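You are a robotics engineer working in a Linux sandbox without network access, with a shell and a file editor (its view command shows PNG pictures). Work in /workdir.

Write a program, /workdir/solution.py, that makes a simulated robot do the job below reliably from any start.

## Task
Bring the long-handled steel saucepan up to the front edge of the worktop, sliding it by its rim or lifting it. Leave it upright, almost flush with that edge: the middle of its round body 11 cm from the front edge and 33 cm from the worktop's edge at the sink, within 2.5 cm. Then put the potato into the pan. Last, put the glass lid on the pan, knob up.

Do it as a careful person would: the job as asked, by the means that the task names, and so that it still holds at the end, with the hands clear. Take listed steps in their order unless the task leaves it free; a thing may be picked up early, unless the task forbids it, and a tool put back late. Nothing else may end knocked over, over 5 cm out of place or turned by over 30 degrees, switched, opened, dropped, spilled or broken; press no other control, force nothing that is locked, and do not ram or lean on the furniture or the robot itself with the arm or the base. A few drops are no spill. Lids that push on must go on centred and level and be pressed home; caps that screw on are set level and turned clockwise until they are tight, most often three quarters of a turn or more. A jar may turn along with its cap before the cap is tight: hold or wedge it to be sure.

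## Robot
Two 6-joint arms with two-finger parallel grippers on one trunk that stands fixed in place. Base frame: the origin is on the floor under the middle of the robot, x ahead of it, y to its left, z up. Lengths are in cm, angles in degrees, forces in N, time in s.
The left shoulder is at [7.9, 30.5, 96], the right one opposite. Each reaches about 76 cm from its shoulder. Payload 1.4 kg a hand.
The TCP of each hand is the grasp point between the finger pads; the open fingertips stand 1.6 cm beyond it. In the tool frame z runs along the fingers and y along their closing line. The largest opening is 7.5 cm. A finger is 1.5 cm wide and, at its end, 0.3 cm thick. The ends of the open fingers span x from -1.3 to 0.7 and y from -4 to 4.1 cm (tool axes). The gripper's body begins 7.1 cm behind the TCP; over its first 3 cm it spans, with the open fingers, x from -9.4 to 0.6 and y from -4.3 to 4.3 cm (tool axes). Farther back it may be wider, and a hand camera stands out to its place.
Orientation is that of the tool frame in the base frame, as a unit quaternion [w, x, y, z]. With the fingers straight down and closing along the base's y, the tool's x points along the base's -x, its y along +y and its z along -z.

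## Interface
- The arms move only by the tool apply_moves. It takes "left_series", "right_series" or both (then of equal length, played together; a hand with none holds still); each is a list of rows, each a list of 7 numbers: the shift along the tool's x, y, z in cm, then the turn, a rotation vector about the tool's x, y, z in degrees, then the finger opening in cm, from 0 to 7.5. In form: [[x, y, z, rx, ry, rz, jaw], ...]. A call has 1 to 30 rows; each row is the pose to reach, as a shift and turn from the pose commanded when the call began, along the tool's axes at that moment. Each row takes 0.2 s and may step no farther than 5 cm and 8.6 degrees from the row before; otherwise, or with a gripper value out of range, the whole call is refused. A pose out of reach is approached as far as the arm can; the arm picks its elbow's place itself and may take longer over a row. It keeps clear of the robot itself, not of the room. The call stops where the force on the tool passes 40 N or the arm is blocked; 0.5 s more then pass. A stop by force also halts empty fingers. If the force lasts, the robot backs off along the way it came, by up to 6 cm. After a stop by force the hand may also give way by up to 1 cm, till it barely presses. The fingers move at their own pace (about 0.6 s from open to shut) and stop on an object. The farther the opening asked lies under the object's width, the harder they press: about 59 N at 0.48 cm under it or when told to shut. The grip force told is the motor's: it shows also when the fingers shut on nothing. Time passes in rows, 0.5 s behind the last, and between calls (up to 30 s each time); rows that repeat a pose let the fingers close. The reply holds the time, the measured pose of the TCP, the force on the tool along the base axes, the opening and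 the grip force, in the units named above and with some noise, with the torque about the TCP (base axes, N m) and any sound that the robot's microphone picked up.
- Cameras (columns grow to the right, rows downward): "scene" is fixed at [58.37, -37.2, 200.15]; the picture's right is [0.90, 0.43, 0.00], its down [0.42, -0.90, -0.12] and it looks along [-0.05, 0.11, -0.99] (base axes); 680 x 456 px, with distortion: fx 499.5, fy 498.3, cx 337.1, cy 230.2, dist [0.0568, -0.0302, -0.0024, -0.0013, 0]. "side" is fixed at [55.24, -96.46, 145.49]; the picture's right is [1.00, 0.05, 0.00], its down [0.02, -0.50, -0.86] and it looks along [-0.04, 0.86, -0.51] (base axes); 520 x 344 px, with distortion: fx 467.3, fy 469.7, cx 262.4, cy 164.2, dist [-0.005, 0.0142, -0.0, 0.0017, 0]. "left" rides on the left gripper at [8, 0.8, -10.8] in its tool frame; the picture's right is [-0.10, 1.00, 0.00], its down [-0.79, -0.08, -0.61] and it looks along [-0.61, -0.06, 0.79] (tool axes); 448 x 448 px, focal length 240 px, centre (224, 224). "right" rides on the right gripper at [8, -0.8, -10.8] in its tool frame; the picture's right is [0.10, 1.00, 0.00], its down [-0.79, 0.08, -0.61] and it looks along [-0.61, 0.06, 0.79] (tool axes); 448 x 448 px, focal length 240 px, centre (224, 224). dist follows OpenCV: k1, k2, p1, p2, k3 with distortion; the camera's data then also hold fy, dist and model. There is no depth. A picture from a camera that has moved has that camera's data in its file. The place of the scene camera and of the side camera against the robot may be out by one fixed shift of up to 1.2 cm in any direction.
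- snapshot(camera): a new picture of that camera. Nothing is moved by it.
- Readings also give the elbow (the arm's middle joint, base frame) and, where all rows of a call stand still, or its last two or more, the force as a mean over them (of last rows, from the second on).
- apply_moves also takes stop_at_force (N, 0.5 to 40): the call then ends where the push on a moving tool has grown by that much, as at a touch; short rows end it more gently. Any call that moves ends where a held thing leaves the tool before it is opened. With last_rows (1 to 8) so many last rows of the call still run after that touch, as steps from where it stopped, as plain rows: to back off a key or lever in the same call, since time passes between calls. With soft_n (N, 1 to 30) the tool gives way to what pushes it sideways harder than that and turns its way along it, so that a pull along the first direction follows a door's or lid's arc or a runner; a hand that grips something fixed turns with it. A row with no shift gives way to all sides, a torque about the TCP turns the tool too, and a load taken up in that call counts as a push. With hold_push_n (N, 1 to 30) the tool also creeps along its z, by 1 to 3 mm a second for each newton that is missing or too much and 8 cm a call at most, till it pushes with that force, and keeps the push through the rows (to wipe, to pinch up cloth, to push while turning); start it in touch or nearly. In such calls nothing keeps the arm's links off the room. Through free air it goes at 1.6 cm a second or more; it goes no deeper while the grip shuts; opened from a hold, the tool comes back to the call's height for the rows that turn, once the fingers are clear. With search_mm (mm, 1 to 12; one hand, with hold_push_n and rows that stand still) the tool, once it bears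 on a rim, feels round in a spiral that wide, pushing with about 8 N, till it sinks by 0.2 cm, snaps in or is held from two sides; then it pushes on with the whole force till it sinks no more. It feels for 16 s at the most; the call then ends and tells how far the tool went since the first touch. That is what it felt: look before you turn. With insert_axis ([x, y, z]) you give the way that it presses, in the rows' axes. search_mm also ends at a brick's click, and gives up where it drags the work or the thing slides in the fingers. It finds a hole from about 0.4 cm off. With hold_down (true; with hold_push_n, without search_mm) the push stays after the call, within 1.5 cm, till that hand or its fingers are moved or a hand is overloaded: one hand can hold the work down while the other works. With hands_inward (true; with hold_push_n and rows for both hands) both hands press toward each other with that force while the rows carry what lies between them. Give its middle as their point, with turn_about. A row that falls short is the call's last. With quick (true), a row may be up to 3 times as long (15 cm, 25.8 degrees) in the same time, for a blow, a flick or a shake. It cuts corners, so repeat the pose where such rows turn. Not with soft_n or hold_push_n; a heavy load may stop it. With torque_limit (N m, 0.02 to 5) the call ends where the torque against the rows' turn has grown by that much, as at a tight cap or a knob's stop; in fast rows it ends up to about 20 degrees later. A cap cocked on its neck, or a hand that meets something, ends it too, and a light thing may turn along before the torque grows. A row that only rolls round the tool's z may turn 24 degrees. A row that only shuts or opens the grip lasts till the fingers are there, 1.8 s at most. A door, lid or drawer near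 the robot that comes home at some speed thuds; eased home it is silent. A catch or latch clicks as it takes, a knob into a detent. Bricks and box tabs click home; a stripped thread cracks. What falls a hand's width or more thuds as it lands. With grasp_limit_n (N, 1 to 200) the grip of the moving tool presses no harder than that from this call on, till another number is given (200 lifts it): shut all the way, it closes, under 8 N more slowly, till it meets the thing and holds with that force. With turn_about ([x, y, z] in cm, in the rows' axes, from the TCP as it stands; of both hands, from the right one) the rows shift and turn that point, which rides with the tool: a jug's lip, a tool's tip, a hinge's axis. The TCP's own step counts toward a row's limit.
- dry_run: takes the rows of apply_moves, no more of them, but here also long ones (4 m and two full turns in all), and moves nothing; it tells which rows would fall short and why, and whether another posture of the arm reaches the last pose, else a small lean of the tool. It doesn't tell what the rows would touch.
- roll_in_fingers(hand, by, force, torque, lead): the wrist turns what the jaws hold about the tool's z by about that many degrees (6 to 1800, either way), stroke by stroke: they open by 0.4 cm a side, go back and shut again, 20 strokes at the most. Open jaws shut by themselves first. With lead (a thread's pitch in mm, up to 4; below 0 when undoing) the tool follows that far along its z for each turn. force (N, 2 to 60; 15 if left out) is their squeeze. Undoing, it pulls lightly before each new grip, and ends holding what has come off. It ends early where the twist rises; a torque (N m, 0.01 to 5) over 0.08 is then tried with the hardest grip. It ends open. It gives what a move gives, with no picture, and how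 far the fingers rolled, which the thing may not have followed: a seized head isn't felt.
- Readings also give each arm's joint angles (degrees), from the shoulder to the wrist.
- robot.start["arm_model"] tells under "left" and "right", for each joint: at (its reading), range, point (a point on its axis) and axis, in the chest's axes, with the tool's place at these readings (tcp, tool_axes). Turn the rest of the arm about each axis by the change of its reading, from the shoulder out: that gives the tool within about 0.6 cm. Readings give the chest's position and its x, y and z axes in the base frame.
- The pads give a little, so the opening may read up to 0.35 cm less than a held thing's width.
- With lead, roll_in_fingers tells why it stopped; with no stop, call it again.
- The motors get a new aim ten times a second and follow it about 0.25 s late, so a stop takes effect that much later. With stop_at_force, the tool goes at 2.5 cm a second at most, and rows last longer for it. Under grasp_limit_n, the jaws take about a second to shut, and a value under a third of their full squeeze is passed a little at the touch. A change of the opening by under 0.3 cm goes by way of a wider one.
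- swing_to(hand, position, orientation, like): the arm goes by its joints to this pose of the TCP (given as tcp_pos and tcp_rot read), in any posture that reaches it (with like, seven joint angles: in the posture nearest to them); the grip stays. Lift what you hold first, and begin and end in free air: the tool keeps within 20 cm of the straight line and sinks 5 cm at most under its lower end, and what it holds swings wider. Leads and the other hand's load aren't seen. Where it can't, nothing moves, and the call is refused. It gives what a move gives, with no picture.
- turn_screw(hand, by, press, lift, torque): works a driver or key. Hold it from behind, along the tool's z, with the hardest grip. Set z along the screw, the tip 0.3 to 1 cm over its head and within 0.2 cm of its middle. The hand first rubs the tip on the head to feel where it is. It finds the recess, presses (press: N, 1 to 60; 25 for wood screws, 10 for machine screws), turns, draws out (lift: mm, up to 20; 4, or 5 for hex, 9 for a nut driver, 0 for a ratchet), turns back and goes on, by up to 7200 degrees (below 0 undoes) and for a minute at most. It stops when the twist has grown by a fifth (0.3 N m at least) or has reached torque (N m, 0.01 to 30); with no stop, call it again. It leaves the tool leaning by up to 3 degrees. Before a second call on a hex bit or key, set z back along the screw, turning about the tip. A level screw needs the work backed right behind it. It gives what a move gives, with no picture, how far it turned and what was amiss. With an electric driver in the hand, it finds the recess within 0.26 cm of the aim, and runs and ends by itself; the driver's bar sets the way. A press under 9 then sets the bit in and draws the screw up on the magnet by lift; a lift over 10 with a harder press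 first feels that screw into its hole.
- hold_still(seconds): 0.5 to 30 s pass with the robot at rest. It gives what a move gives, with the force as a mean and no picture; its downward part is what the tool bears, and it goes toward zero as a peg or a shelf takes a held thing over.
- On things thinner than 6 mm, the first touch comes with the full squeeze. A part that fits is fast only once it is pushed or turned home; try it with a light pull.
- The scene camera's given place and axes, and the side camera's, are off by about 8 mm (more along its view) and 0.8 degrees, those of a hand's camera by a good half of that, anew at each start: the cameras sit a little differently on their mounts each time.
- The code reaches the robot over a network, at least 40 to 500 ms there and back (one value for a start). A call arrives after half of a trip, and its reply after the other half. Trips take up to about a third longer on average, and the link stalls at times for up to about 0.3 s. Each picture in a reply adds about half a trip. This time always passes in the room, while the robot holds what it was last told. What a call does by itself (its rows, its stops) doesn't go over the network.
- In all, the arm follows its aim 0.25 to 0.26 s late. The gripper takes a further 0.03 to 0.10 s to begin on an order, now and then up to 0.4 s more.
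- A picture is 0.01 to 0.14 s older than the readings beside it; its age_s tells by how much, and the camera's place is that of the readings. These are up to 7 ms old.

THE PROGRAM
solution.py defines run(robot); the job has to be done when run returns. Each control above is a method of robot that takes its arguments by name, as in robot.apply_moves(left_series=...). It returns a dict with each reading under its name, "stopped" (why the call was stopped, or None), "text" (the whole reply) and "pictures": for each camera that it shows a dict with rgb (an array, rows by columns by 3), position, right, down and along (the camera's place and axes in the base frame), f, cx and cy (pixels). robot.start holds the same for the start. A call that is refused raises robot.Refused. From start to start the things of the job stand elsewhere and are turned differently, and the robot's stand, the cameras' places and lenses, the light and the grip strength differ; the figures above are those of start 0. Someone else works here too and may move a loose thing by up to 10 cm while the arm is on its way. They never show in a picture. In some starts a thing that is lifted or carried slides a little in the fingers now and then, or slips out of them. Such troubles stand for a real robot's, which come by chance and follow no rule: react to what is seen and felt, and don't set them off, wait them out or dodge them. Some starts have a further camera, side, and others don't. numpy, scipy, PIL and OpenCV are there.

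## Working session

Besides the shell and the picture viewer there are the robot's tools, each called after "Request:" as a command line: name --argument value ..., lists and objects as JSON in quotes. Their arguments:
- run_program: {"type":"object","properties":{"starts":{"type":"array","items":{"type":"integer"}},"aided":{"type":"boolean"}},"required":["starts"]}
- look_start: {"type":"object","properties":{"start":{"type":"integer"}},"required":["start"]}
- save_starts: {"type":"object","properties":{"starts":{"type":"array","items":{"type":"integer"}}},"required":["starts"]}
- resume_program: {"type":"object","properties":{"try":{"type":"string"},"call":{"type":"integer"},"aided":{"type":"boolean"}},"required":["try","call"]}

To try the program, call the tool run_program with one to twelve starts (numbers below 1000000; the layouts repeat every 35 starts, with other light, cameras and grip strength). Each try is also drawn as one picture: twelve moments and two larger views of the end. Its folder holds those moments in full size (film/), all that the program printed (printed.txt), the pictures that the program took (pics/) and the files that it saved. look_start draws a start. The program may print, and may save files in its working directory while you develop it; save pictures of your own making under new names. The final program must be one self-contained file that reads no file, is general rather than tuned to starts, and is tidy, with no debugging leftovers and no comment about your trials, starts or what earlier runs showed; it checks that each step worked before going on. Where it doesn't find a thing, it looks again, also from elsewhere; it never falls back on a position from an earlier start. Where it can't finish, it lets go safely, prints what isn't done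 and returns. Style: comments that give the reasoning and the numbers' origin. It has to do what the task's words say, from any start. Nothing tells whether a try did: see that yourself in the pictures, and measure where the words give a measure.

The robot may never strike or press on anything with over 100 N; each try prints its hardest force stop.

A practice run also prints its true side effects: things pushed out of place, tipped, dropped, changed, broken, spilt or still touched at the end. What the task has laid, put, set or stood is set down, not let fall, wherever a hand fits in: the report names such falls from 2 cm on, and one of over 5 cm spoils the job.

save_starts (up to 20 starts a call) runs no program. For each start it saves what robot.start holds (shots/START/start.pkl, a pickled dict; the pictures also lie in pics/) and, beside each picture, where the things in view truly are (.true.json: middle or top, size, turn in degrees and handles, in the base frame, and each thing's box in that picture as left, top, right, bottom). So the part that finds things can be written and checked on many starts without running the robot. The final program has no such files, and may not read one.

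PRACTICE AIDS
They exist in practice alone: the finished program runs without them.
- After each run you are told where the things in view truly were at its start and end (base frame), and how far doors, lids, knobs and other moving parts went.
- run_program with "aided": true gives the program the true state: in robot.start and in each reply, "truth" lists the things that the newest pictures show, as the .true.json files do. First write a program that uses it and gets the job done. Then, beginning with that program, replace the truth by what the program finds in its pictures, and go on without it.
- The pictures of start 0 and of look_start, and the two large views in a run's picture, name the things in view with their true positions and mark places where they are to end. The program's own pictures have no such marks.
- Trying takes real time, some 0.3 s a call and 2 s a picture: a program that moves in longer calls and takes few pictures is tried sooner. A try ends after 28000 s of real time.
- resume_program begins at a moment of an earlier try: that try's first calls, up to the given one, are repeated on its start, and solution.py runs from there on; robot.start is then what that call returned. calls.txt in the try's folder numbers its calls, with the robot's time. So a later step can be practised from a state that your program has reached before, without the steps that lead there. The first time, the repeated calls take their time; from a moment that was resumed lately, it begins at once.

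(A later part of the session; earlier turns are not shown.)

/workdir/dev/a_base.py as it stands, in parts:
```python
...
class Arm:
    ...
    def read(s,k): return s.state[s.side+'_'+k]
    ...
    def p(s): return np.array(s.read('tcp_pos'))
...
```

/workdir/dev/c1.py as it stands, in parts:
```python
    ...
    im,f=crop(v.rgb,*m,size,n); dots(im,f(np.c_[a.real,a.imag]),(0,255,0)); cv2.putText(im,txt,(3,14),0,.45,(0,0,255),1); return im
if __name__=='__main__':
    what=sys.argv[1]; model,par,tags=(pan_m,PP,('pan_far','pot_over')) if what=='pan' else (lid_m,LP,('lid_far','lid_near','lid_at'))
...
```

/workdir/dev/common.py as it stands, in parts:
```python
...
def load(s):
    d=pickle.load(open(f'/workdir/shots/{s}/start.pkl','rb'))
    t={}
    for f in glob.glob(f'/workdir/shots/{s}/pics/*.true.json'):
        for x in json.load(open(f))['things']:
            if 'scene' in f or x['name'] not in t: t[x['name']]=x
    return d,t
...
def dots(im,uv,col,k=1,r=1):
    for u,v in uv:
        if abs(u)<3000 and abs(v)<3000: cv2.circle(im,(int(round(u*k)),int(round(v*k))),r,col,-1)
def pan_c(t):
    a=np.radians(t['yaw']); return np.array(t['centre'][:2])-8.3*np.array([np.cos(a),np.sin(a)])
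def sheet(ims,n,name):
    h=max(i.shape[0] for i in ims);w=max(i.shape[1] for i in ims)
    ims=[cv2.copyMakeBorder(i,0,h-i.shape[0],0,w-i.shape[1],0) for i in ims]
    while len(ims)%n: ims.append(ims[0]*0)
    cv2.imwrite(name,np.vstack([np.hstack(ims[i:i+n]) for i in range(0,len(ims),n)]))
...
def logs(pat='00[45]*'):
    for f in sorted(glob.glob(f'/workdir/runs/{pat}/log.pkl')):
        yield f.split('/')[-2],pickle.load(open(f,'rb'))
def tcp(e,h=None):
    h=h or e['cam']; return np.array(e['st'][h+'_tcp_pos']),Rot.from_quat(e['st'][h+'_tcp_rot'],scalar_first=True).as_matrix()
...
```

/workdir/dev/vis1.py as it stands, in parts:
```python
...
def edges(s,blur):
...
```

View /workdir/dev/o.png

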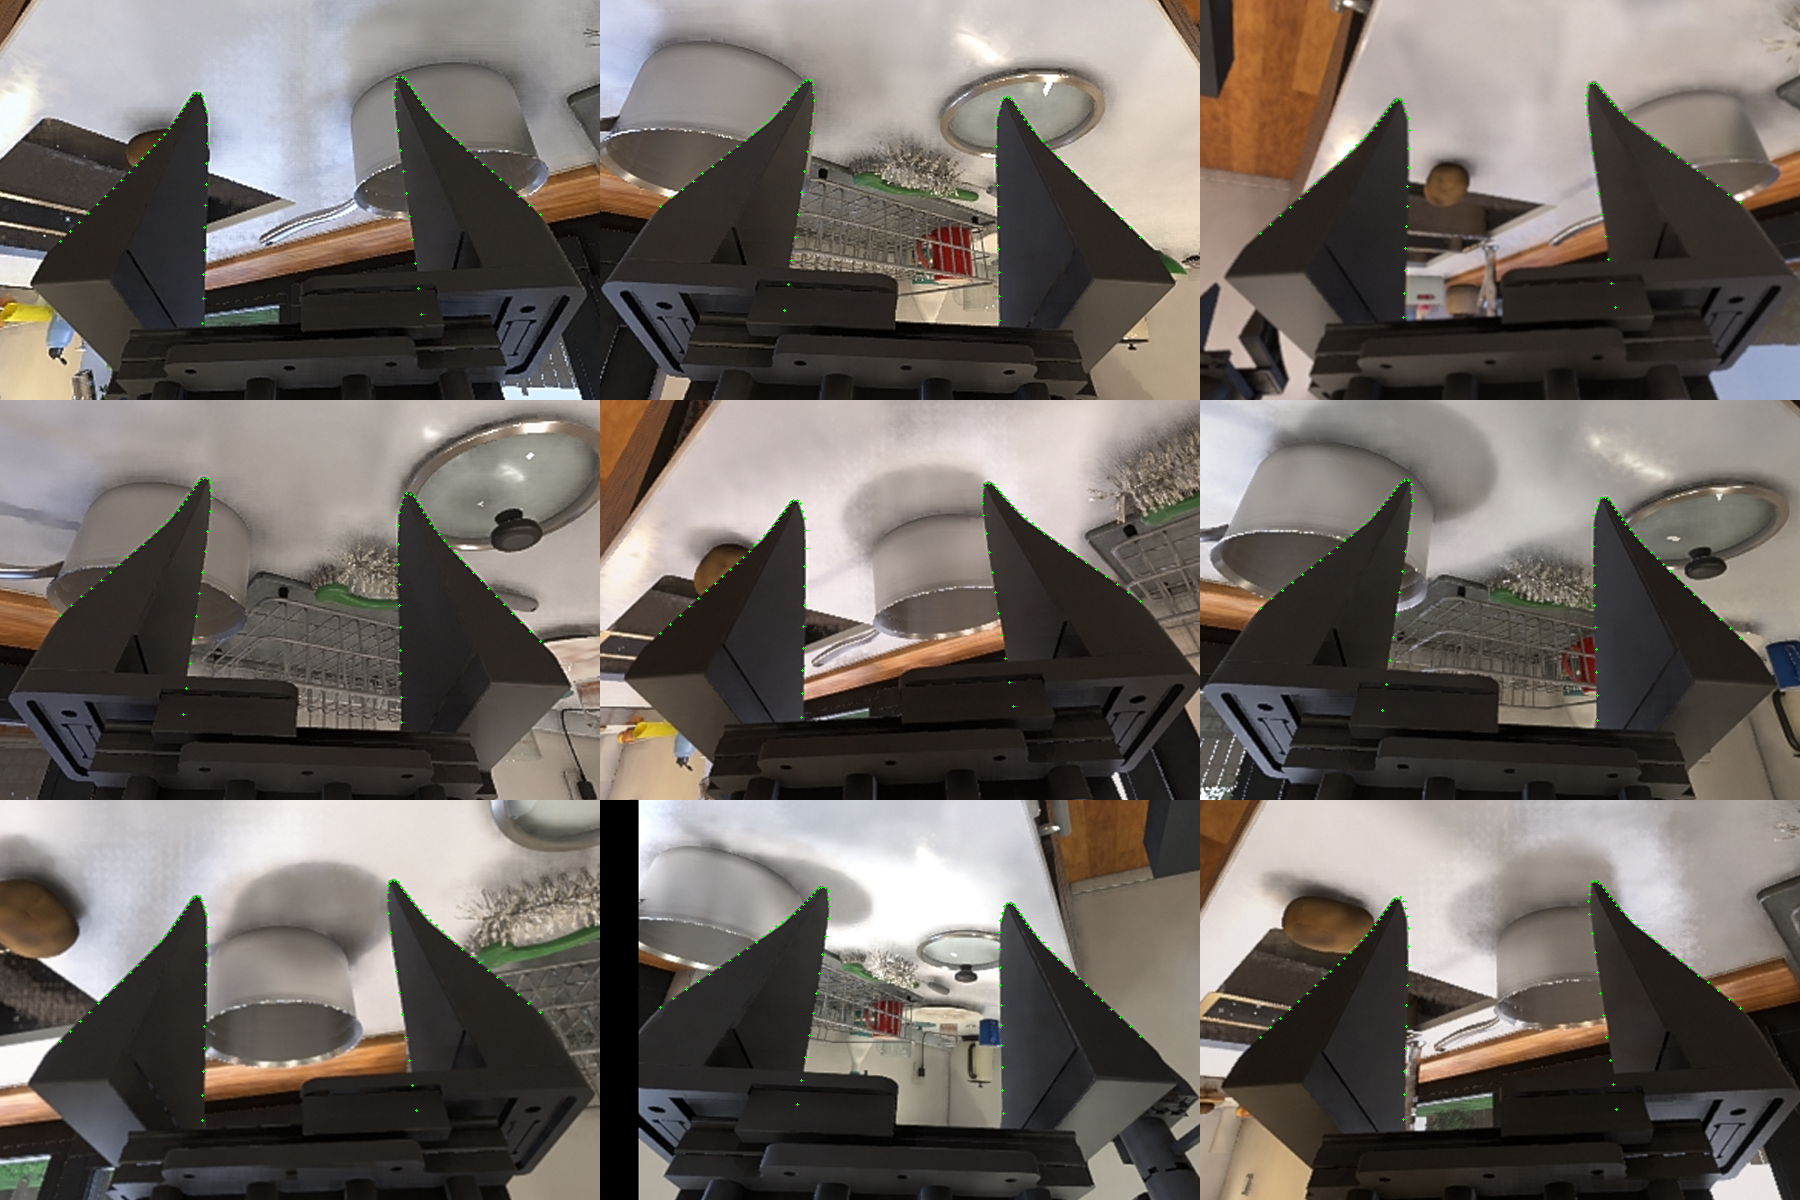

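```bash
cd /workdir/dev; cat > p0_head.py <<'E'
"""Slide the saucepan to the worktop's front edge, put the potato in it and put the lid on.

The fixed scene camera tells where things lie against the worktop's edges. It is good to
2 or 3 cm against the robot, so every grip and every set-down is aimed with the hand's own
camera. After each step the arms move out of view and a new look decides the next step; a
slip, or a thing that someone has moved, thus simply leads to the step that mends it.

Lengths are in cm and angles in degrees, in the base frame unless said otherwise.
"""
import itertools
from collections import namedtuple

import cv2
import numpy as np
from scipy.spatial.transform import Rotation

# Sizes of the things, as measured on them.
TOP = 90.0                  # height of the worktop
RIM_Z = TOP + 9.7           # the pan's rim
FLOOR_Z = TOP + 0.5         # the pan's inner floor
PAN_R, WALL_R = 8.9, 8.4    # the pan's flared rim and its wall
HANDLE_END = 25.5           # from the middle of the pan's body
LID_R = 9.0
KNOB_H = 5.2                # middle of the knob's head over the lid's foot
SEAT_DEPTH = 1.05           # a seated lid's foot lies this far under the rim
POTATO = np.array([9.1, 6.6, 5.3])

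# The task's place for the pan: from the front edge and from the edge at the sink.
FROM_FRONT, FROM_SINK = 11.0, 33.0

OPEN = 7.5
UP = np.array([0.0, 0.0, 1.0])


class Setback(Exception):
    """A step did not work out; the hands can still get clear and try again."""


# ---------------------------------------------------------------- geometry

def unit(heading):
    return np.array([np.cos(np.radians(heading)), np.sin(np.radians(heading)), 0.0])


def bearing(v):
    return np.degrees(np.arctan2(v[1], v[0]))


def wrap(angle):
    return (angle + 180) % 360 - 180


def at(p, z):
    return np.array([p[0], p[1], z], float)


def length(v):
    return np.linalg.norm(v, axis=-1)


def apart(a, b):
    """Distance as seen from above."""
    return length((a - b)[..., :2])


def turn(vector):
    return Rotation.from_rotvec(vector, degrees=True).as_matrix()


def turn_vector(matrix):
    return Rotation.from_matrix(matrix).as_rotvec(degrees=True)


def turn_onto(a, b):
    """The least turn that takes the direction a to the direction b."""
    return Rotation.align_vectors([b], [a])[0].as_matrix()


def angle_between(a, b):
    return np.degrees(np.arctan2(length(np.cross(a, b)), a @ b))


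def tool(heading, tilt, roll=0):
    """Tool axes with the fingers tilted from straight down toward a heading."""
    return Rotation.from_euler("ZYZ", [heading, 180 - tilt, -roll], degrees=True).as_matrix()


def to_segment(points, a, b):
    t = np.clip((points - a) @ (b - a) / max((b - a) @ (b - a), 1e-9), 0, 1)
    return length(points - a - np.multiply.outer(t, b - a))


def grid(xs, ys, z):
    return np.stack(np.broadcast_arrays(xs[:, None], ys[None, :], z), axis=-1)


E
cat > p1_vis.py <<'E'
# ---------------------------------------------------------------- pictures

Fit = namedtuple("Fit", "point axes score")


class View:
    """A picture with its camera. Pixels are complex numbers: column + row * 1j.

    A hand's picture has a pivot, the TCP: the readings are nearly right there, but the hand
    is truly turned some degrees about it.
    """

    def __init__(self, picture, pivot=None):
        self.rgb = np.asarray(picture["rgb"], np.float32)
        self.eye = np.array(picture["position"], float)
        self.axes = np.array([picture["right"], picture["down"], picture["along"]], float)
        self.lens = np.array([[picture["f"], 0, picture["cx"] - 0.5],
                              [0, picture.get("fy", picture["f"]), picture["cy"] - 0.5],
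                              [0, 0, 1]])
        self.dist = np.array(picture.get("dist", np.zeros(5)), float)
        self.pivot = pivot
        self.blurs = (1.5, 0.7) if pivot is None else (6, 3, 1.5, 0.7)

        # Edges as squared complex gradients, which drops their sign: steel is now lighter,
        # now darker than what lies behind it. Only what stands out from the gradients
        # round it counts, so that a faint sharp edge outweighs a strong soft shadow.
        log = cv2.GaussianBlur(np.log(self.rgb + 25), (0, 0), 0.6)
        square = (((cv2.Scharr(log, -1, 1, 0) + 1j * cv2.Scharr(log, -1, 0, 1)) / 32) ** 2).mean(2)
        size = np.abs(square).astype(np.float32) + 1e-9
        around = cv2.GaussianBlur(size, (0, 0), 1.5)
        grain = 0.012 ** 2
        self.sharp = square / size * np.maximum(size - around, 0) / (around + grain)
        self.fields = {}

    def project(self, points):
        local = (points - self.eye) @ self.axes.T
        depth = np.maximum(local[..., 2], 0.1)
        x, y = local[..., 0] / depth, local[..., 1] / depth
        if self.dist.any():
            k1, k2, p1, p2, k3 = self.dist
            r = np.minimum(x * x + y * y, 1.5)    # the polynomial folds back outside the picture
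            gain = 1 + r * (k1 + r * (k2 + r * k3))
            x, y = (x * gain + 2 * p1 * x * y + p2 * (r + 2 * x * x),
                    y * gain + p1 * (r + 2 * y * y) + 2 * p2 * x * y)
        return self.lens[0, 0] * x + self.lens[0, 2] + 1j * (self.lens[1, 1] * y + self.lens[1, 2])

    def sample(self, image, points):
        """The image's values at a 2-D array of points; NaN outside the picture."""
        px = self.project(points).astype(np.complex64)
        return cv2.remap(image, px.real.copy(), px.imag.copy(), cv2.INTER_LINEAR,
                         borderValue=(np.nan,) * 4)

    def support(self, points, tangents, blur):
        """About 1 where an edge runs along the tangent within blur pixels, about 0 elsewhere."""
        if blur not in self.fields:
            planes = np.dstack([self.sharp.real, self.sharp.imag]).astype(np.float32)
            planes = cv2.GaussianBlur(planes, (0, 0), blur) * np.float32(1.25 * np.hypot(blur, 0.7))
            planes = cv2.resize(planes, None, fx=3, fy=3, interpolation=cv2.INTER_CUBIC)
            field = planes[..., 0] + 1j * planes[..., 1]
            field[[0, -1]] = field[:, [0, -1]] = 0
            self.fields[blur] = field / np.maximum(1, np.abs(field) / 1.2)
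        field = self.fields[blur]
        px = self.project(points)
        along = self.project(points + 0.05 * tangents) - px
        columns = np.clip(3 * px.real + 1.5, 0, field.shape[1] - 1).astype(int)
        rows = np.clip(3 * px.imag + 1.5, 0, field.shape[0] - 1).astype(int)
        return -(field[rows, columns] * np.conj(along) / (along + 1e-9)).real


# An outline gives the edges that a thing shows to an eye, as rows of point and tangent,
# all in the thing's own frame. Radii and heights were measured in close-up pictures.

def hoop(eye, radius, z, count, part="all", tube=0.0):
    """A level circle, or with tube the silhouette of a rounded one."""
    a = np.arange(count) * 2 * np.pi / count
    points = np.c_[radius * np.cos(a), radius * np.sin(a), np.full(count, z)]
    tangents = np.c_[-np.sin(a), np.cos(a), np.zeros(count)]
    sight = eye - points
    outward = np.cross(tangents, sight)
    rows = np.c_[points + tube * outward / length(outward)[:, None], tangents]
    near = (sight * points)[:, :2].sum(1) > 0
    through_rim = length((points - sight * z / max(eye[2] - z, 0.1))[:, :2]) < PAN_R - 0.15
    return rows[{"all": slice(None), "near": near, "far": ~near, "inside": through_rim}[part]]


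def pan_body_outline(eye):
    """The pan without its rim, which a lid hides; the origin is the middle of the rim."""
    half = np.arccos(min(8.49 / length(eye[:2]), 1))
    sides = np.radians(bearing(eye)) + np.array([-half, half] if half else [])
    flanks = [[8.49 * np.cos(a), 8.49 * np.sin(a), z, 0, 0, 1] for a in sides for z in range(-8, -1)]
    return np.vstack([hoop(eye, 8.11, -8.89, 40, "inside"), hoop(eye, 8.04, -9.21, 32, "near"),
                      np.reshape(flanks, (-1, 6))])


def pan_outline(eye):
    return np.vstack([hoop(eye, 8.85, -0.05, 64), hoop(eye, 8.33, -0.62, 48, "inside"),
                      pan_body_outline(eye)])


def lid_outline(eye):
    """Steel ring, stem and knob; the origin is the middle of the lid's foot."""
    return np.vstack([hoop(eye, 9.0, 0.75, 48, "near"), hoop(eye, 8.95, 1.12, 48),
                      hoop(eye, 8.22, 1.38, 48), hoop(eye, 7.9, 1.08, 48, "far"),
                      hoop(eye, 1.15, 3.17, 16, "near"), hoop(eye, 1.42, KNOB_H, 32, tube=0.62)])


def finger_outline(_eye):
    """The silhouette of the fully open fingers, in the tool frame."""
    corners = np.array([(-3.6, 3.77, -3), (-0.5, 3.77, 1.65), (0.6, 3.77, 1.65), (0.6, 4.09, 1.65),
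                        (0.6, 4.4, -0.25), (0.6, 4.98, -2), (0.6, 6.24, -5)])
    rows = []
    for a, b in zip(corners, corners[1:]):
        count = int(np.clip(length(b - a) / 0.3, 2, 10))
        rows += [[*(a + (b - a) * (i + 0.5) / count), *(b - a) / length(b - a)] for i in range(count)]
    return np.vstack([rows, np.array(rows) * [1, -1, 1, 1, -1, 1]])


def fit(view, outline, guess, spread, tilt, axes=np.eye(3), seed=0):
    """Lay an outline on the picture's edges, by differential evolution from coarse to fine.

    spread (cm) and tilt (degrees) are the standard deviations of the guess.
    """
    rng = np.random.default_rng(seed)
    lever = np.zeros(3) if view.pivot is None else guess - view.pivot

    def poses(genes):
        turns = genes[:, 3:] * tilt
        points = guess + genes[:, :3] * spread + np.cross(np.radians(turns), lever)
        return points, turn(turns * [1, 1, 0]) @ axes

    def rate(genes, rows, blur):
        points, frames = poses(genes)
        frames = frames.transpose(0, 2, 1)
        support = view.support(rows[:, :3] @ frames + points[:, None], rows[:, 3:] @ frames, blur)
        return support.mean(1) - 0.003 * (genes ** 2).sum(1)

    size = 40 if view.pivot is None else 100
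    genes = rng.normal(size=(25 * size, 6))
    best = Fit(guess, axes, 0)
    for blur in view.blurs:
        rows = outline((view.eye - best.point) @ best.axes)
        scores = rate(genes, rows, blur)
        keep = np.argsort(-scores)[:size]
        genes, scores = genes[keep], scores[keep]
        for _ in range(25):
            a, b = rng.integers(size, size=(2, size))
            leaders = np.argsort(-scores)[rng.integers(size // 5, size=size)]
            step = rng.uniform(0.3, 1, (size, 1)) * (genes[leaders] - genes + genes[a] - genes[b])
            young = genes + step + rng.normal(size=genes.shape) * 0.003 * blur
            young_scores = rate(young, rows, blur)
            better = young_scores > scores
            genes[better], scores[better] = young[better], young_scores[better]
        points, frames = poses(genes)
        best = Fit(points[scores.argmax()], frames[scores.argmax()], scores.max())
    return best


def search(view, outline, places):
    """Fits of an upright thing at the four most likely of these places, the best first."""
    rows = outline(view.eye - places.mean(0))[::2]
    scores = view.support(rows[:, :3] + places[:, None], rows[:, 3:], view.blurs[0]).mean(1)
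    spread, tilt = ([0.7, 0.7, 0], 0) if view.pivot is None else (1.5, 3)
    fits = []
    for _ in range(4):
        place = places[scores.argmax()]
        scores[apart(places, place) < 3] = -1
        fits.append(fit(view, outline, place, spread, tilt))
    return sorted(fits, key=lambda found: -found.score)


def find_handle(view, pan):
    """Heading of the handle: where two edges about 2 cm apart run straight out from the rim."""
    shape = np.array([(r, side, -1.0) for r in np.arange(11, 24.5, 0.5) for side in (-0.9, 0.9)])
    headings = np.arange(-180, 180)
    frames = turn(np.outer(headings, UP)).transpose(0, 2, 1)
    return headings[view.support(shape @ frames + pan, frames[:, :1], 1.5).mean(1).argmax()]


def find_corner(view):
    """Where the front edge meets the line of the sink's edge, and the worktop's heading.

    Both are straight steps from the pale worktop to something with little blue in it: the
    wooden floor, the dark sink. The pale side must be 4 cm wide, which rules out the
    dishwasher's handle and the sink's divider.
    """
    blue = np.log(view.rgb[..., 2] + 25)

    def steps(origin, inward, offsets, along, span):
        points = origin + offsets[:, None, None] * inward + span[None, :, None] * along
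        dark, *pale = (view.sample(blue, points + d * inward) for d in (-0.3, 0.3, 1.5, 2.8, 4))
        return np.tanh(np.nan_to_num(np.min(pale, axis=0) - dark).clip(0) / 0.5).mean(1)

    xs, ys, origin = np.arange(15, 60, 0.2), np.arange(-80, 30, 0.2), TOP * UP
    fronts = {heading: steps(origin, unit(heading), xs, unit(heading + 90), np.arange(-70, 70))
              for heading in np.arange(-5, 5.1, 0.25)}
    heading = max(fronts, key=lambda h: fronts[h].max())
    origin = origin + xs[fronts[heading].argmax()] * unit(heading)
    sink = steps(origin, unit(heading + 90), ys, unit(heading), np.arange(9, 44, 0.5))
    if fronts[heading].max() < 0.1 or sink.max() < 0.15:
        return None
    return origin + ys[sink.argmax()] * unit(heading + 90), heading


def find_potato(view, places):
    """The potato's middle and heading, if one of the places shows a brown patch of its size."""
    log = np.log(cv2.GaussianBlur(view.rgb, (0, 0), 0.8) + 8)
    pale = (log.min(2) >= np.percentile(log.min(2), 70)) & (view.rgb.max(2) < 250)
    log -= np.median(log[pale], axis=0) if pale.any() else 0    # the worktop is the white card
    red, green, blue = log.transpose(2, 0, 1)
    yellow = (red + green) / 2 - blue
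    brown = np.clip(yellow, 0, 0.45) * (abs(red - green - 0.3) < 0.3)    # not red, not green

    def discs(middles, radii, count):
        """Circles round each middle, square to the line of sight."""
        sight = (middles - view.eye) / length(middles - view.eye)[:, None]
        u = np.cross(view.axes[1], sight)
        u /= length(u)[:, None]
        a = np.arange(count)[:, None] * 2 * np.pi / count
        spokes = u[:, None] * np.cos(a) + np.cross(sight, u)[:, None] * np.sin(a)
        return [middles[:, None] + radius * spokes for radius in radii]

    inner, outer = (view.sample(brown, disc) for disc in discs(places, (1.9, 5.7), 16))
    contrast = np.nan_to_num(inner).mean(1) - np.nan_to_num(outer, nan=0.3).mean(1)
    if contrast.max() < 0.14:
        return None
    middle = places[contrast.argmax()]

    # The outline is the closed path round the middle along which yellow falls and blue
    # rises most, found by dynamic programming over three laps.
    radii = np.arange(1.8, 6.2, 0.06)
    jump = 0.012 * np.subtract.outer(radii, radii) ** 2 / 0.06 ** 2
    for _ in range(2):
        points = np.concatenate(discs(middle[None], radii, 72)).transpose(1, 0, 2)
        change = np.gradient(view.sample(blue - 2 * yellow, points), axis=1)
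        gain = np.tanh(np.nan_to_num(change) / 0.3)
        total, trail = np.zeros(len(radii)), []
        for spoke in np.tile(gain, (3, 1)):
            trail.append((total - jump).argmax(1))
            total = (total - jump).max(1) + spoke
        path = [total.argmax()]
        for back in trail[:0:-1]:
            path.append(back[path[-1]])
        border = points[np.arange(72), path[::-1][72:144]]
        wedges = length(np.cross(border - middle, np.roll(border, 1, 0) - middle))
        ray = np.average(border + np.roll(border, 1, 0) + middle, 0, wedges) / 3 - view.eye
        middle = view.eye + ray * (middle[2] - view.eye[2]) / ray[2]
    if not 22 < wedges.sum() / 2 < 62:    # it shows 27 cm2 end on and 50 cm2 from above
        return None

    # Seen aslant, its height stretches the outline away from the camera; take that out.
    rays = border - view.eye
    flat = (rays[:, :2] / rays[:, 2:] * (middle[2] - view.eye[2])).astype(np.float32)
    m = cv2.moments(flat)
    slant = complex(*ray[:2]) / ray[2] * POTATO[2] / 4
    heading = np.angle(complex(m["mu20"] - m["mu02"], 2 * m["mu11"]) / m["m00"] - slant ** 2, True) / 2
    DEBUG.update(border=border, contrast=contrast.max(), area=wedges.sum() / 2)  #DEV
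    return middle, heading


DEBUG = {}  #DEV
E
cat > mk.sh <<'E'
cd /workdir/dev; cat p?_*.py > sol.py
E
sh mk.sh; cat > u1.py <<'E'
from common import *
from sol import *
import sol,sys,time
def cases():
    for s in range(40):
        d,t=load(s); yield str(s),d['pictures']['scene'],t
    for n,L in logs():
        for e in [e for e in L if e['tag']=='clear' and e['cam']=='scene'][-2:-1]: yield n[9:]+'b',e['pic'],e['T']
for n,pic,T in cases():
    t=time.time();v=View(pic); c,h=find_corner(v)
    c0=np.array(T['bottle brush']['centre'][:2])+[-30.5,-63] if 'bottle brush' in T else np.array(T['long worktop']['top'][:2])+[-14,-75]
    G=lambda z,st=.8: grid(c[0]+np.arange(2,52,st),c[1]+np.arange(0,80,st),z).reshape(-1,3)
    P=search(v,pan_outline,G(RIM_Z)); Ld=search(v,lid_outline,G(TOP)); po=find_potato(v,G(TOP+2.65))
    pe=lambda f:f.point[:2]-pan_c(T['saucepan']); le=lambda f:f.point[:2]-T['saucepan lid']['centre'][:2]
    e0=c[:2]-c0
    print(n,'cor',e0,h,'| pan',pe(P[0])-e0,'%.2f/%.2f'%(P[0].score,max([f.score for f in P if length(pe(f))>6]+[0])),wrap(find_handle(v,P[0].point)-T['saucepan']['yaw']),'| lid',le(Ld[0])-e0,'%.2f/%.2f'%(Ld[0].score,max([f.score for f in Ld if length(le(f))>6]+[0])),'| pot',po and (po[0][:2]-T['potato']['centre'][:2]-e0),po and round(wrap(2*(po[1]-T['potato']['yaw']))/2),'%.2f %.0f'%(DEBUG['contrast'],DEBUG['area']),'%.1fs'%(time.time()-t))
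E
python u1.py
```

```text
0 cor [ 0.3  -0.44] -0.75 | pan [0.28 0.17] 0.42/0.21 -2.0 | lid [0.39 0.73] 0.49/0.24 | pot [-0.36  0.3 ] -5 0.44 48 1.7s
1 cor [-1.4 -1.2] 0.0 | pan [-0.23  0.46] 0.39/0.27 -1.0 | lid [-0.33  0.6 ] 0.51/0.27 | pot [-0.38  0.4 ] -4 0.44 48 1.7s
2 cor [ 0.98 -2.35] 0.5 | pan [0.25 1.39] 0.41/0.21 0.0 | lid [-0.43  1.73] 0.39/0.21 | pot [0.1  0.89] -8 0.45 48 1.4s
3 cor [ 0.39 -1.23] 0.25 | pan [-0.98  0.16] 0.39/0.17 1.0 | lid [-0.65  0.02] 0.52/0.23 | pot [-0.62  0.5 ] -6 0.41 46 1.6s
4 cor [ 1.45 -1.95] -0.25 | pan [0.26 0.56] 0.49/0.21 -1.0 | lid [0.23 1.06] 0.47/0.25 | pot [-0.12  0.65] -8 0.45 47 1.6s
5 cor [-0.56 -0.18] 0.75 | pan [-0.43  1.  ] 0.39/0.21 0.0 | lid [-1.03  1.16] 0.49/0.24 | pot [-0.05  0.49] -6 0.43 45 1.6s
6 cor [ 0.2 -1. ] 0.0 | pan [-0.54  0.19] 0.34/0.23 -1.0 | lid [-0.57 -0.11] 0.47/0.23 | pot [-0.44  0.34] -5 0.44 46 1.6s
7 cor [-1.86  0.05] -1.0 | pan [-0.02 -0.17] 0.48/0.28 0.0 | lid [0.42 0.22] 0.54/0.24 | pot [-0.36  0.25] -8 0.45 47 1.7s
8 cor [-0.26 -1.73] -0.5 | pan [0.63 0.61] 0.35/0.19 -1.0 | lid [0.43 1.52] 0.37/0.24 | pot [-0.12  0.47] -5 0.44 50 1.6s
9 cor [-0.15 -0.74] -0.25 | pan [0.08 0.4 ] 0.42/0.19 -1.0 | lid [0.18 0.73] 0.43/0.21 | pot [-0.35  0.73] -10 0.41 41 1.7s
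10 cor [ 0.44 -0.43] 0.75 | pan [-0.61  1.05] 0.36/0.23 0.0 | lid [-0.92  1.19] 0.49/0.24 | pot [-0.4   0.66] -7 0.44 48 1.6s
11 cor [-0.64  0.36] 0.25 | pan [-0.33  0.59] 0.44/0.20 -1.0 | lid [-0.57  0.88] 0.52/0.26 | pot [-0.31  0.37] -6 0.45 48 1.6s
12 cor [ 0.21 -0.55] -0.25 | pan [0.21 0.48] 0.42/0.20 -1.0 | lid [0.29 0.93] 0.45/0.22 | pot [-0.14  0.34] -4 0.44 47 1.6s
13 cor [ 2.65 -1.14] 0.75 | pan [-0.86  1.11] 0.36/0.27 0.0 | lid [-1.25  0.96] 0.48/0.24 | pot [-0.39  0.58] -7 0.43 48 1.5s
14 cor [-0.24 -1.32] -0.25 | pan [0.62 0.96] 0.36/0.24 -1.0 | lid [0.14 1.6 ] 0.46/0.18 | pot [-0.03  0.56] -6 0.44 50 1.4s
15 cor [ 0.12 -1.69] -0.5 | pan [0.54 0.37] 0.33/0.20 -2.0 | lid [0.27 1.01] 0.49/0.23 | pot [-0.17  0.45] -5 0.32 47 1.4s
16 cor [-0.96 -0.58] 0.75 | pan [-0.84  1.15] 0.46/0.20 0.0 | lid [-1.04  0.62] 0.50/0.21 | pot [-0.63  0.65] -6 0.42 45 1.6s
17 cor [-0.08  1.17] -0.75 | pan [-0.05 -0.17] 0.37/0.19 -1.0 | lid [0.52 0.43] 0.48/0.28 | pot [-0.21  0.39] -6 0.37 48 1.6s
18 cor [0.39 0.63] -0.25 | pan [-0.24  0.1 ] 0.31/0.24 -1.0 | lid [-0.15  0.39] 0.49/0.22 | pot [-0.4   0.24] -4 0.44 48 1.7s
19 cor [ 1.05 -1.95] -0.25 | pan [-0.05  0.79] 0.34/0.22 0.0 | lid [-0.07  1.2 ] 0.41/0.26 | pot [-0.34  0.44] -5 0.43 49 1.8s
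20 cor [-1.9  -0.73] 0.5 | pan [0.55 1.42] 0.41/0.22 0.0 | lid [-0.28  2.13] 0.35/0.23 | pot [0.03 0.9 ] -7 0.43 50 1.7s
21 cor [-0.28  0.16] 0.25 | pan [-0.59  0.49] 0.40/0.21 0.0 | lid [-0.53  0.3 ] 0.50/0.28 | pot [-0.52  0.44] -5 0.39 48 1.8s
22 cor [-2.   1.4] 0.0 | pan [-0.71  0.02] 0.39/0.24 0.0 | lid [-0.31 -0.14] 0.52/0.25 | pot [-0.3   0.28] -8 0.43 45 1.6s
23 cor [ 1.47 -0.41] -1.0 | pan [ 0.41 -0.26] 0.48/0.23 -2.0 | lid [0.94 0.14] 0.53/0.21 | pot [0.22 0.36] 8 0.43 43 1.7s
24 cor [-0.2 -1.6] 0.0 | pan [0.34 0.87] 0.37/0.25 -1.0 | lid [0.12 1.45] 0.40/0.23 | pot [-0.18  0.39] -4 0.41 48 1.5s
25 cor [ 0.18 -0.09] -0.5 | pan [0.33 0.62] 0.36/0.19 -2.0 | lid [0.21 1.04] 0.45/0.24 | pot [-0.34  0.32] -4 0.39 49 1.5s
26 cor [-0.26 -2.63] -0.75 | pan [0.96 0.69] 0.39/0.18 -1.0 | lid [0.99 1.73] 0.44/0.21 | pot [0.3  0.37] -2 0.42 47 1.4s
27 cor [0.57 0.02] -0.75 | pan [-0.02  0.03] 0.41/0.19 -1.0 | lid [0.35 0.4 ] 0.50/0.29 | pot [-0.09  0.24] -7 0.41 46 1.4s
28 cor [ 0.31 -0.49] -0.5 | pan [-0.08  0.44] 0.37/0.24 -1.0 | lid [0.03 0.48] 0.45/0.23 | pot [-0.15  0.6 ] -8 0.42 44 1.4s
29 cor [1.8 1. ] 0.0 | pan [-0.62  0.24] 0.40/0.23 -1.0 | lid [-0.38  0.16] 0.47/0.21 | pot [-0.44  0.4 ] -6 0.45 46 1.4s
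30 cor [-0.99  0.46] -0.25 | pan [-0.1   0.28] 0.39/0.25 -1.0 | lid [-0.12  0.43] 0.48/0.21 | pot [-0.36  0.69] -5 0.43 43 1.5s
31 cor [ 2.33 -0.67] 0.25 | pan [-0.67  0.51] 0.43/0.20 0.0 | lid [-0.6   0.25] 0.49/0.24 | pot [-0.58  0.62] -2 0.35 43 1.5s
32 cor [-1.4  0. ] 0.0 | pan [-0.66  0.28] 0.43/0.24 0.0 | lid [-0.42  0.22] 0.51/0.33 | pot [-0.23  0.51] -7 0.42 46 1.5s
33 cor [-0.4 -1. ] 0.0 | pan [0.1  0.81] 0.43/0.27 0.0 | lid [-0.15  1.07] 0.44/0.24 | pot [0.01 0.39] -9 0.41 48 2.0s
34 cor [-2.05 -1.21] -0.75 | pan [0.57 0.39] 0.42/0.26 0.0 | lid [0.44 1.04] 0.37/0.22 | pot [0.11 0.46] -9 0.42 45 1.6s
35 cor [ 0.8 -2.4] 0.0 | pan [-0.02  1.14] 0.35/0.21 -1.0 | lid [-0.34  1.3 ] 0.45/0.20 | pot [-0.29  0.8 ] -3 0.43 46 1.6s
36 cor [ 1.99 -0.85] 0.25 | pan [-0.02  0.73] 0.45/0.18 0.0 | lid [-0.24  1.02] 0.44/0.22 | pot [-0.35  0.55] -5 0.44 46 1.7s
37 cor [ 1.04 -0.22] 0.75 | pan [-0.63  0.94] 0.45/0.20 0.0 | lid [-0.99  0.89] 0.45/0.28 | pot [-0.27  0.64] -6 0.44 47 1.5s
38 cor [-0.2  0.8] 0.0 | pan [0.23 0.85] 0.40/0.20 -1.0 | lid [-0.03  1.45] 0.45/0.29 | pot [-0.29  0.64] -6 0.40 49 1.7s
39 cor [ 0.8 -1.2] 0.0 | pan [-0.4   0.12] 0.47/0.18 0.0 | lid [-0.18 -0.06] 0.56/0.22 | pot [-0.14  0.38] -9 0.45 46 1.5s
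4b cor [ 1.3 -1.7] -0.5 | pan [0.14 0.49] 0.40/0.21 0.0 | lid [0.39 0.81] 0.47/0.24 | pot [0.34 0.63] -7 0.28 50 1.3s
10b cor [ 0.22 -0.16] 0.5 | pan [-0.61  0.6 ] 0.48/0.22 1.0 | lid [-0.71  0.92] 0.47/0.28 | pot [-0.5   0.66] -4 0.34 47 1.5s
11b cor [-0.64  0.36] 0.25 | pan [-0.66  0.55] 0.53/0.18 1.0 | lid [-0.6   0.87] 0.45/0.28 | pot [-0.58  0.49] -6 0.32 48 1.3s
14b cor [-0.2 -1.4] 0.0 | pan [-0.04  1.27] 0.35/0.25 -1.0 | lid [0.1  1.68] 0.47/0.21 | pot [-0.34  1.46] -10 0.38 48 1.3s
16b cor [-1.16 -0.59] 0.75 | pan [-0.73  0.79] 0.42/0.20 0.0 | lid [-0.84  0.63] 0.49/0.24 | pot [-0.47  0.38] -3 0.42 47 1.3s
18b cor [0.39 0.63] -0.25 | pan [-0.29  0.22] 0.46/0.22 1.0 | lid [-0.14  0.45] 0.44/0.29 | pot [-0.4   0.23] -6 0.32 47 1.4s
2b cor [ 0.98 -2.15] 0.5 | pan [-0.41  1.13] 0.34/0.21 1.0 | lid [-0.55  1.53] 0.43/0.21 | pot [-0.15  1.02] -6 0.29 50 1.4s
23b cor [ 1.7  -0.66] -0.75 | pan [0.03 0.25] 0.44/0.22 -2.0 | lid [0.71 0.38] 0.52/0.26 | pot [0.22 0.2 ] 3 0.37 48 1.6s
26b cor [-0.26 -2.43] -0.75 | pan [0.45 1.04] 0.41/0.21 0.0 | lid [0.99 1.53] 0.44/0.24 | pot [0.84 1.14] -7 0.42 49 1.9s
27b cor [0.57 0.02] -0.75 | pan [-0.05  0.24] 0.44/0.20 -1.0 | lid [0.37 0.39] 0.49/0.26 | pot [0.1  0.24] -6 0.28 47 1.4s
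31b cor [ 2.33 -0.67] 0.25 | pan [-0.76  0.28] 0.44/0.20 2.0 | lid [-0.59  0.29] 0.50/0.28 | pot [-0.52  0.19] -5 0.36 49 1.4s
7b cor [-1.86  0.05] -1.0 | pan [0.17 0.29] 0.51/0.25 -1.0 | lid [0.63 0.29] 0.52/0.32 | pot [0.27 0.42] -7 0.36 48 1.4s
8b cor [-0.26 -1.73] -0.5 | pan [0.15 1.07] 0.40/0.22 0.0 | lid [0.4  1.58] 0.38/0.25 | pot [-0.03  0.98] -8 0.22 49 1.5s
```

```bash
cd /workdir/dev; cat > u2.py <<'E'
from common import *
from sol import *
out=[]
for s in range(40):
    d,T=load(s); v=View(d['pictures']['scene']); c,h=find_corner(v)
    c0=np.array(T['bottle brush']['centre'][:2])+[-30.5,-63] if 'bottle brush' in T else np.array(T['long worktop']['top'][:2])+[-14,-75]
    G=lambda z,st=.8: grid(c[0]+np.arange(2,52,st),c[1]+np.arange(0,80,st),z).reshape(-1,3)
    P=search(v,pan_outline,G(RIM_Z))[0]; L=search(v,lid_outline,G(TOP))[0]; po=find_potato(v,G(TOP+2.65))
    Z=lambda p:complex(p[0],p[1])
    a=np.array([Z(pan_c(T['saucepan'])),Z(T['saucepan lid']['centre']),Z(T['potato']['centre'])]); b=np.array([Z(P.point),Z(L.point),Z(po[0])])
    k,t=np.polyfit(a,b,1); e=Z(c)-(k*Z(c0)+t)
    def zfit(f,o):
        ks=np.arange(-.05,.05,.002); M=o(v.eye-f.point)
        return ks[np.argmax([fit(v,o,f.point+(v.eye-f.point)*x,[.2,.2,0],0).score if 0 else v.support(M[:,:3]+f.point+(v.eye-f.point)*x,M[:,3:],.7).mean() for x in ks])]*100
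    sl=(v.eye[:2]-c0)/(v.eye[2]-90)
    out.append([s,(abs(k)-1)*100,zfit(L,lid_outline),zfit(P,pan_outline),np.angle(k,True)-h,e.real,e.imag,*sl,(v.eye[2]-90)/v.lens[0,0]])
out=np.array(out); print(out[np.argsort(out[:,8])]); print(out.mean(0),out.std(0)); print(np.corrcoef(out[:,1:].T))
E
python u2.py
```

```text
[[14.    2.24  1.2   0.6   0.06  0.41 -0.46  0.25 -0.12  0.19]
 [20.    2.56  2.8   0.   -0.11  0.25 -0.6  -0.04  0.07  0.17]
 [ 5.    0.76  0.    0.    0.19  0.15 -0.34  0.28  0.08  0.27]
 [25.    1.51  1.    0.    0.01  0.49 -0.36  0.29  0.11  0.22]
 [21.   -0.33  0.2  -1.6  -0.19  0.46 -0.48  0.27  0.11  0.22]
 [ 0.    1.11  1.    0.   -0.03  0.56 -0.38  0.23  0.14  0.22]
 [17.    0.29  0.    0.6  -0.23  0.47 -0.46  0.26  0.15  0.25]
 [38.    1.44  2.2  -0.8  -0.14  0.39 -0.58  0.14  0.18  0.23]
 [32.   -0.93  0.    0.   -0.    0.28 -0.58  0.32  0.18  0.21]
 [ 3.   -0.85 -0.4  -1.4  -0.36  0.64 -0.53  0.02  0.2   0.18]
 [37.    0.35  0.8   0.    0.05  0.31 -0.41  0.22  0.23  0.23]
 [19.    1.42  1.2   1.4  -0.05  0.63 -0.51  0.06  0.25  0.21]
 [ 8.    2.28  1.4   1.2  -0.03  0.46 -0.44  0.2   0.26  0.18]
 [27.    0.17  0.6   0.    0.27  0.22 -0.35  0.33  0.28  0.21]
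 [39.   -0.94 -0.8  -1.2   0.03  0.   -0.43 -0.21  0.28  0.18]
 [36.    1.1   1.    0.   -0.34  0.5  -0.47 -0.12  0.28  0.17]
 [10.    0.93  0.4   0.8  -0.22  0.58 -0.45  0.21  0.3   0.18]
 [22.   -1.12  0.   -1.2   0.05  0.15 -0.36 -0.12  0.31  0.24]
 [ 4.    0.85  1.6   0.2  -0.23  0.34 -0.7  -0.08  0.32  0.19]
 [15.    1.36  1.    0.    0.09  0.26 -0.32  0.45  0.33  0.2 ]
 [11.    0.89  0.4   0.    0.04  0.4  -0.23  0.21  0.33  0.2 ]
 [18.    0.39  0.6  -1.   -0.15  0.56 -0.27  0.2   0.34  0.18]
 [12.    1.19  1.2   0.   -0.19  0.36 -0.41 -0.03  0.34  0.19]
 [31.   -0.62  0.    0.   -0.25  0.5  -0.65 -0.08  0.35  0.26]
 [13.    0.78  1.2   0.    0.4   0.47 -0.23  0.33  0.37  0.17]
 [29.   -0.59  0.   -0.8  -0.11  0.41 -0.49  0.06  0.38  0.24]
 [ 7.   -0.14  0.4   0.   -0.14  0.45 -0.64  0.11  0.38  0.18]
 [ 1.    0.49  0.4  -0.6  -0.05  0.45 -0.36  0.27  0.4   0.18]
 [24.    2.01  2.2   1.2  -0.33  0.58 -0.44  0.04  0.43  0.21]
 [ 6.   -0.78 -0.6  -1.4   0.11  0.28 -0.34  0.29  0.43  0.18]
 [ 2.    1.83  1.8   1.2   0.13  0.12 -0.57 -0.1   0.44  0.18]
 [ 9.    0.34  0.8   0.   -0.26  0.35 -0.71  0.05  0.45  0.29]
 [23.   -0.15  1.2   0.8   0.1  -0.07 -0.43 -0.18  0.46  0.2 ]
 [33.    1.3   1.8   0.8   0.28  0.13 -0.3   0.09  0.46  0.21]
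 [16.   -0.36  0.   -1.8  -0.07  0.44 -0.66 -0.16  0.49  0.24]
 [28.   -0.19  0.8   0.    0.24  0.18 -0.65  0.2   0.53  0.21]
 [26.    2.46  2.2   2.2  -0.02  0.23 -0.6  -0.15  0.56  0.27]
 [34.    1.44  1.8   0.8   0.31  0.11 -0.44  0.24  0.57  0.18]
 [30.   -0.13  0.6   0.   -0.14  0.37 -0.65  0.29  0.59  0.18]
 [35.    1.04  0.6   0.    0.17  0.37 -0.7   0.21  0.7   0.2 ]]
[19.5   0.63  0.82  0.   -0.03  0.36 -0.47  0.12  0.32  0.21] [11.54  1.01  0.81  0.86  0.19  0.17  0.13  0.17  0.16  0.03]
[[ 1.    0.84  0.69  0.07  0.1   0.06  0.06 -0.13 -0.13]
 [ 0.84  1.    0.63  0.08 -0.09 -0.11 -0.13  0.06 -0.1 ]
 [ 0.69  0.63  1.    0.14 -0.08 -0.07 -0.04  0.14  0.06]
 [ 0.07  0.08  0.14  1.   -0.59  0.38  0.34  0.2  -0.11]
 [ 0.1  -0.09 -0.08 -0.59  1.   -0.03  0.23 -0.25 -0.04]
 [ 0.06 -0.11 -0.07  0.38 -0.03  1.    0.38 -0.27 -0.23]
 [ 0.06 -0.13 -0.04  0.34  0.23  0.38  1.   -0.2  -0.12]
 [-0.13  0.06  0.14  0.2  -0.25 -0.27 -0.2   1.   -0.02]
 [-0.13 -0.1   0.06 -0.11 -0.04 -0.23 -0.12 -0.02  1.  ]]
```

```bash
cd /workdir/dev; python - <<'E'
s=open('p1_vis.py').read()
s=s.replace('''    def support(self''','''    def erase(self, outline, found):
        """Forget the edges of a thing, so that they aren't taken for those of another."""
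        rows = outline((self.eye - found.point) @ found.axes)
        ends = (self.project((rows[:, :3] + d * rows[:, 3:]) @ found.axes.T + found.point)
                for d in (-0.6, 0.6))
        keep = np.ones(self.sharp.shape, np.uint8)
        for a, b in zip(*ends):
            cv2.line(keep, (round(a.real), round(a.imag)), (round(b.real), round(b.imag)), 0, 7)
        self.sharp, self.fields = self.sharp * keep, {}

    def support(self''')
open('p1_vis.py','w').write(s)
E
sh mk.sh; cat > u3.py <<'E'
from common import *
from sol import *
import time
def drw(im,v,o,f,col):
    M=o((v.eye-f.point)@f.axes); a=v.project(M[:,:3]@f.axes.T+f.point); dots(im,np.c_[a.real,a.imag],col)
if __name__=='__main__':
  ims=[]
  for n,L in logs():
    if n[9:] in('31',): continue
    for tag in ('lid_over','lid_left2'):
        e=[e for e in L if e['tag']==tag and e['cam'] in('left','right')][-1]; T=e['T']; p,R=tcp(e)
        v=View(e['pic'],p); c=np.r_[pan_c(T['saucepan']),99.7]; l=np.array(T['saucepan lid']['centre'])
        t=time.time();lid=fit(v,lid_outline,l-2.9*UP,.7,4); v.erase(lid_outline,lid); o=pan_outline if tag=='lid_over' else pan_body_outline
        pan=fit(v,o,c,1,3) if tag=='lid_over' else fit(v,o,lid.point+1.05*UP,.6,3)
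        E=turn_onto(pan.axes[:,2],UP)
        print(n[9:],tag,'%.2f %.2f'%(lid.score,pan.score),'rel',E@(lid.point+2.9*lid.axes[:,2]-pan.point),'true',l-c,'tilt %.1f'%angle_between(lid.axes[:,2],pan.axes[:,2]),T['saucepan lid']['tilt'],turn_vector(E),'%.1fs'%(time.time()-t))
        im=np.ascontiguousarray(e['pic']['rgb'][:290,:,::-1]); drw(im,v,lid_outline,lid,(0,255,0)); drw(im,v,o,pan,(0,0,255)); cv2.putText(im,n[9:],(5,20),0,.6,(255,0,0),2); ims.append(im)
  sheet(ims,4,'o.png')
  print(e['st']['text'])
E
python u3.py
```

```text
4 lid_over 0.58 0.33 rel [-0.06  0.2   4.33] true [-0.05  0.24  4.  ] tilt 1.2 1 [0.39 1.68 0.  ] 0.8s
4 lid_left2 0.61 0.46 rel [ 0.41 -0.2   2.8 ] true [ 0.05 -0.06  1.9 ] tilt 4.2 0 [1.63 5.6  0.  ] 0.5s
10 lid_over 0.33 0.19 rel [-1.33  1.39  3.56] true [-0.52 -0.34  4.  ] tilt 6.0 1 [-4.51 -6.1   0.  ] 0.6s
10 lid_left2 0.41 0.21 rel [-0.08 -0.81  1.6 ] true [-0.22 -1.04  2.2 ] tilt 8.4 6 [-2.66  1.09  0.  ] 0.5s
11 lid_over 0.52 0.29 rel [-1.5   2.23  4.28] true [-0.03  1.23  4.  ] tilt 3.1 3 [ 2.6  -2.23  0.  ] 0.6s
11 lid_left2 0.54 0.30 rel [0.44 0.65 1.83] true [0.37 0.43 2.1 ] tilt 3.7 4 [3.15 1.34 0.  ] 0.5s
14 lid_over 0.51 0.26 rel [-2.65  0.67  5.  ] true [0.06 0.08 4.7 ] tilt 6.8 0 [-0.17 -5.7   0.  ] 0.6s
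14 lid_left2 0.48 0.35 rel [0.78 0.02 1.7 ] true [0.06 0.08 1.9 ] tilt 1.9 0 [1.44 2.44 0.  ] 0.5s
16 lid_over 0.49 0.25 rel [-1.39  1.34  3.74] true [-0.05  0.43  4.5 ] tilt 1.8 1 [-2.1  -1.13  0.  ] 0.7s
16 lid_left2 0.57 0.37 rel [ 0.16 -0.05  2.31] true [0.15 0.03 1.9 ] tilt 1.7 0 [1.12 1.33 0.  ] 0.5s
18 lid_over 0.39 0.26 rel [-0.76 -0.28  6.22] true [0.26 0.56 5.8 ] tilt 4.3 2 [ 1.81 -2.55  0.  ] 0.7s
18 lid_left2 0.24 0.07 rel [-1.57  1.17  0.93] true [0.46 0.66 2.2 ] tilt 16.5 5 [2.98 8.74 0.  ] 0.5s
2 lid_over 0.44 0.15 rel [-1.59  0.81  3.87] true [-0.18 -0.25  4.7 ] tilt 6.2 1 [-3.32 -8.27  0.  ] 0.8s
2 lid_left2 0.49 0.34 rel [ 0.85 -0.24  2.57] true [-0.08 -0.05  1.8 ] tilt 5.7 0 [1.68 2.06 0.  ] 0.6s
23 lid_over 0.46 0.13 rel [-1.8  15.99  6.74] true [ 0.28 15.15  4.  ] tilt 6.2 2 [0.82 7.6  0.  ] 0.6s
23 lid_left2 0.02 0.12 rel [-1.84  0.53  0.16] true [ 0.98 16.95 -3.  ] tilt 29.9 33 [-0.75  4.65  0.  ] 0.5s
26 lid_over 0.42 0.24 rel [-1.17  0.43  4.03] true [-0.32 -0.48  3.8 ] tilt 6.1 5 [-2.46 -2.29  0.  ] 0.6s
26 lid_left2 0.47 0.17 rel [ 0.12 -0.1   1.28] true [-0.06  0.16  1.9 ] tilt 3.4 0 [0.79 2.37 0.  ] 0.6s
27 lid_over 0.55 0.26 rel [-1.69  1.14  5.66] true [-0.53 -0.61  4.9 ] tilt 3.4 1 [-6.66 -4.4   0.  ] 0.6s
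27 lid_left2 0.54 0.39 rel [ 0.43 -0.93  2.69] true [-0.23 -0.71  2.2 ] tilt 6.6 5 [-1.67  0.22  0.  ] 0.5s
7 lid_over 0.64 0.39 rel [0.21 0.02 4.1 ] true [0.1  0.03 3.8 ] tilt 1.7 2 [ 3.1  -1.86  0.  ] 0.6s
7 lid_left2 0.68 0.35 rel [ 0.15 -0.05  2.27] true [0.1  0.03 1.8 ] tilt 0.9 0 [ 3.37 -1.68  0.  ] 0.5s
8 lid_over 0.51 0.27 rel [-2.22  1.07  4.98] true [-0.14 -0.35  4.5 ] tilt 4.6 1 [-1.82 -6.29  0.  ] 0.7s
8 lid_left2 0.49 0.26 rel [ 0.04 -0.05  1.91] true [-0.04  0.05  1.8 ] tilt 1.7 0 [ 2.2  -1.96  0.  ] 0.5s
time: 130.2
left_tcp_pos: [41.92, 9.24, 110.73]
left_tcp_rot: [0.368, 0.24, 0.893, -0.102]
left_wrist_force: [3.8, -1.8, 4.1]
left_ft_torque: [-0.03, -0.07, -0.04]
left_gripper_width: 7.0
left_grip_force: 0.0
left_joint angles: [29.8, 4.2, 0.0, 79.8, 51.1, 89.5, -0.1]
left_elbow: [9.54, 27.84, 122.12]
right_tcp_pos: [22.97, -54.5, 106.5]
right_tcp_rot: [0.269, 0.448, 0.843, -0.126]
right_wrist_force: [-0.7, 1.1, -0.2]
right_ft_torque: [0.0, 0.0, -0.05]
right_gripper_width: 7.49
right_grip_force: 0.1
right_joint angles: [-56.3, -13.9, 0.0, 101.2, 58.2, 88.1, 0.1]
right_elbow: [3.74, -26.2, 121.61]
left joints allow a turn about the tool's z of: [120.0, -120.0]
chest position: [-0.0, -0.01, 95.99]
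chest axes: [[1.0, 0.0, 0.0], [0.0, 1.0, 0.0], [0.0, 0.0, 1.0]]
```

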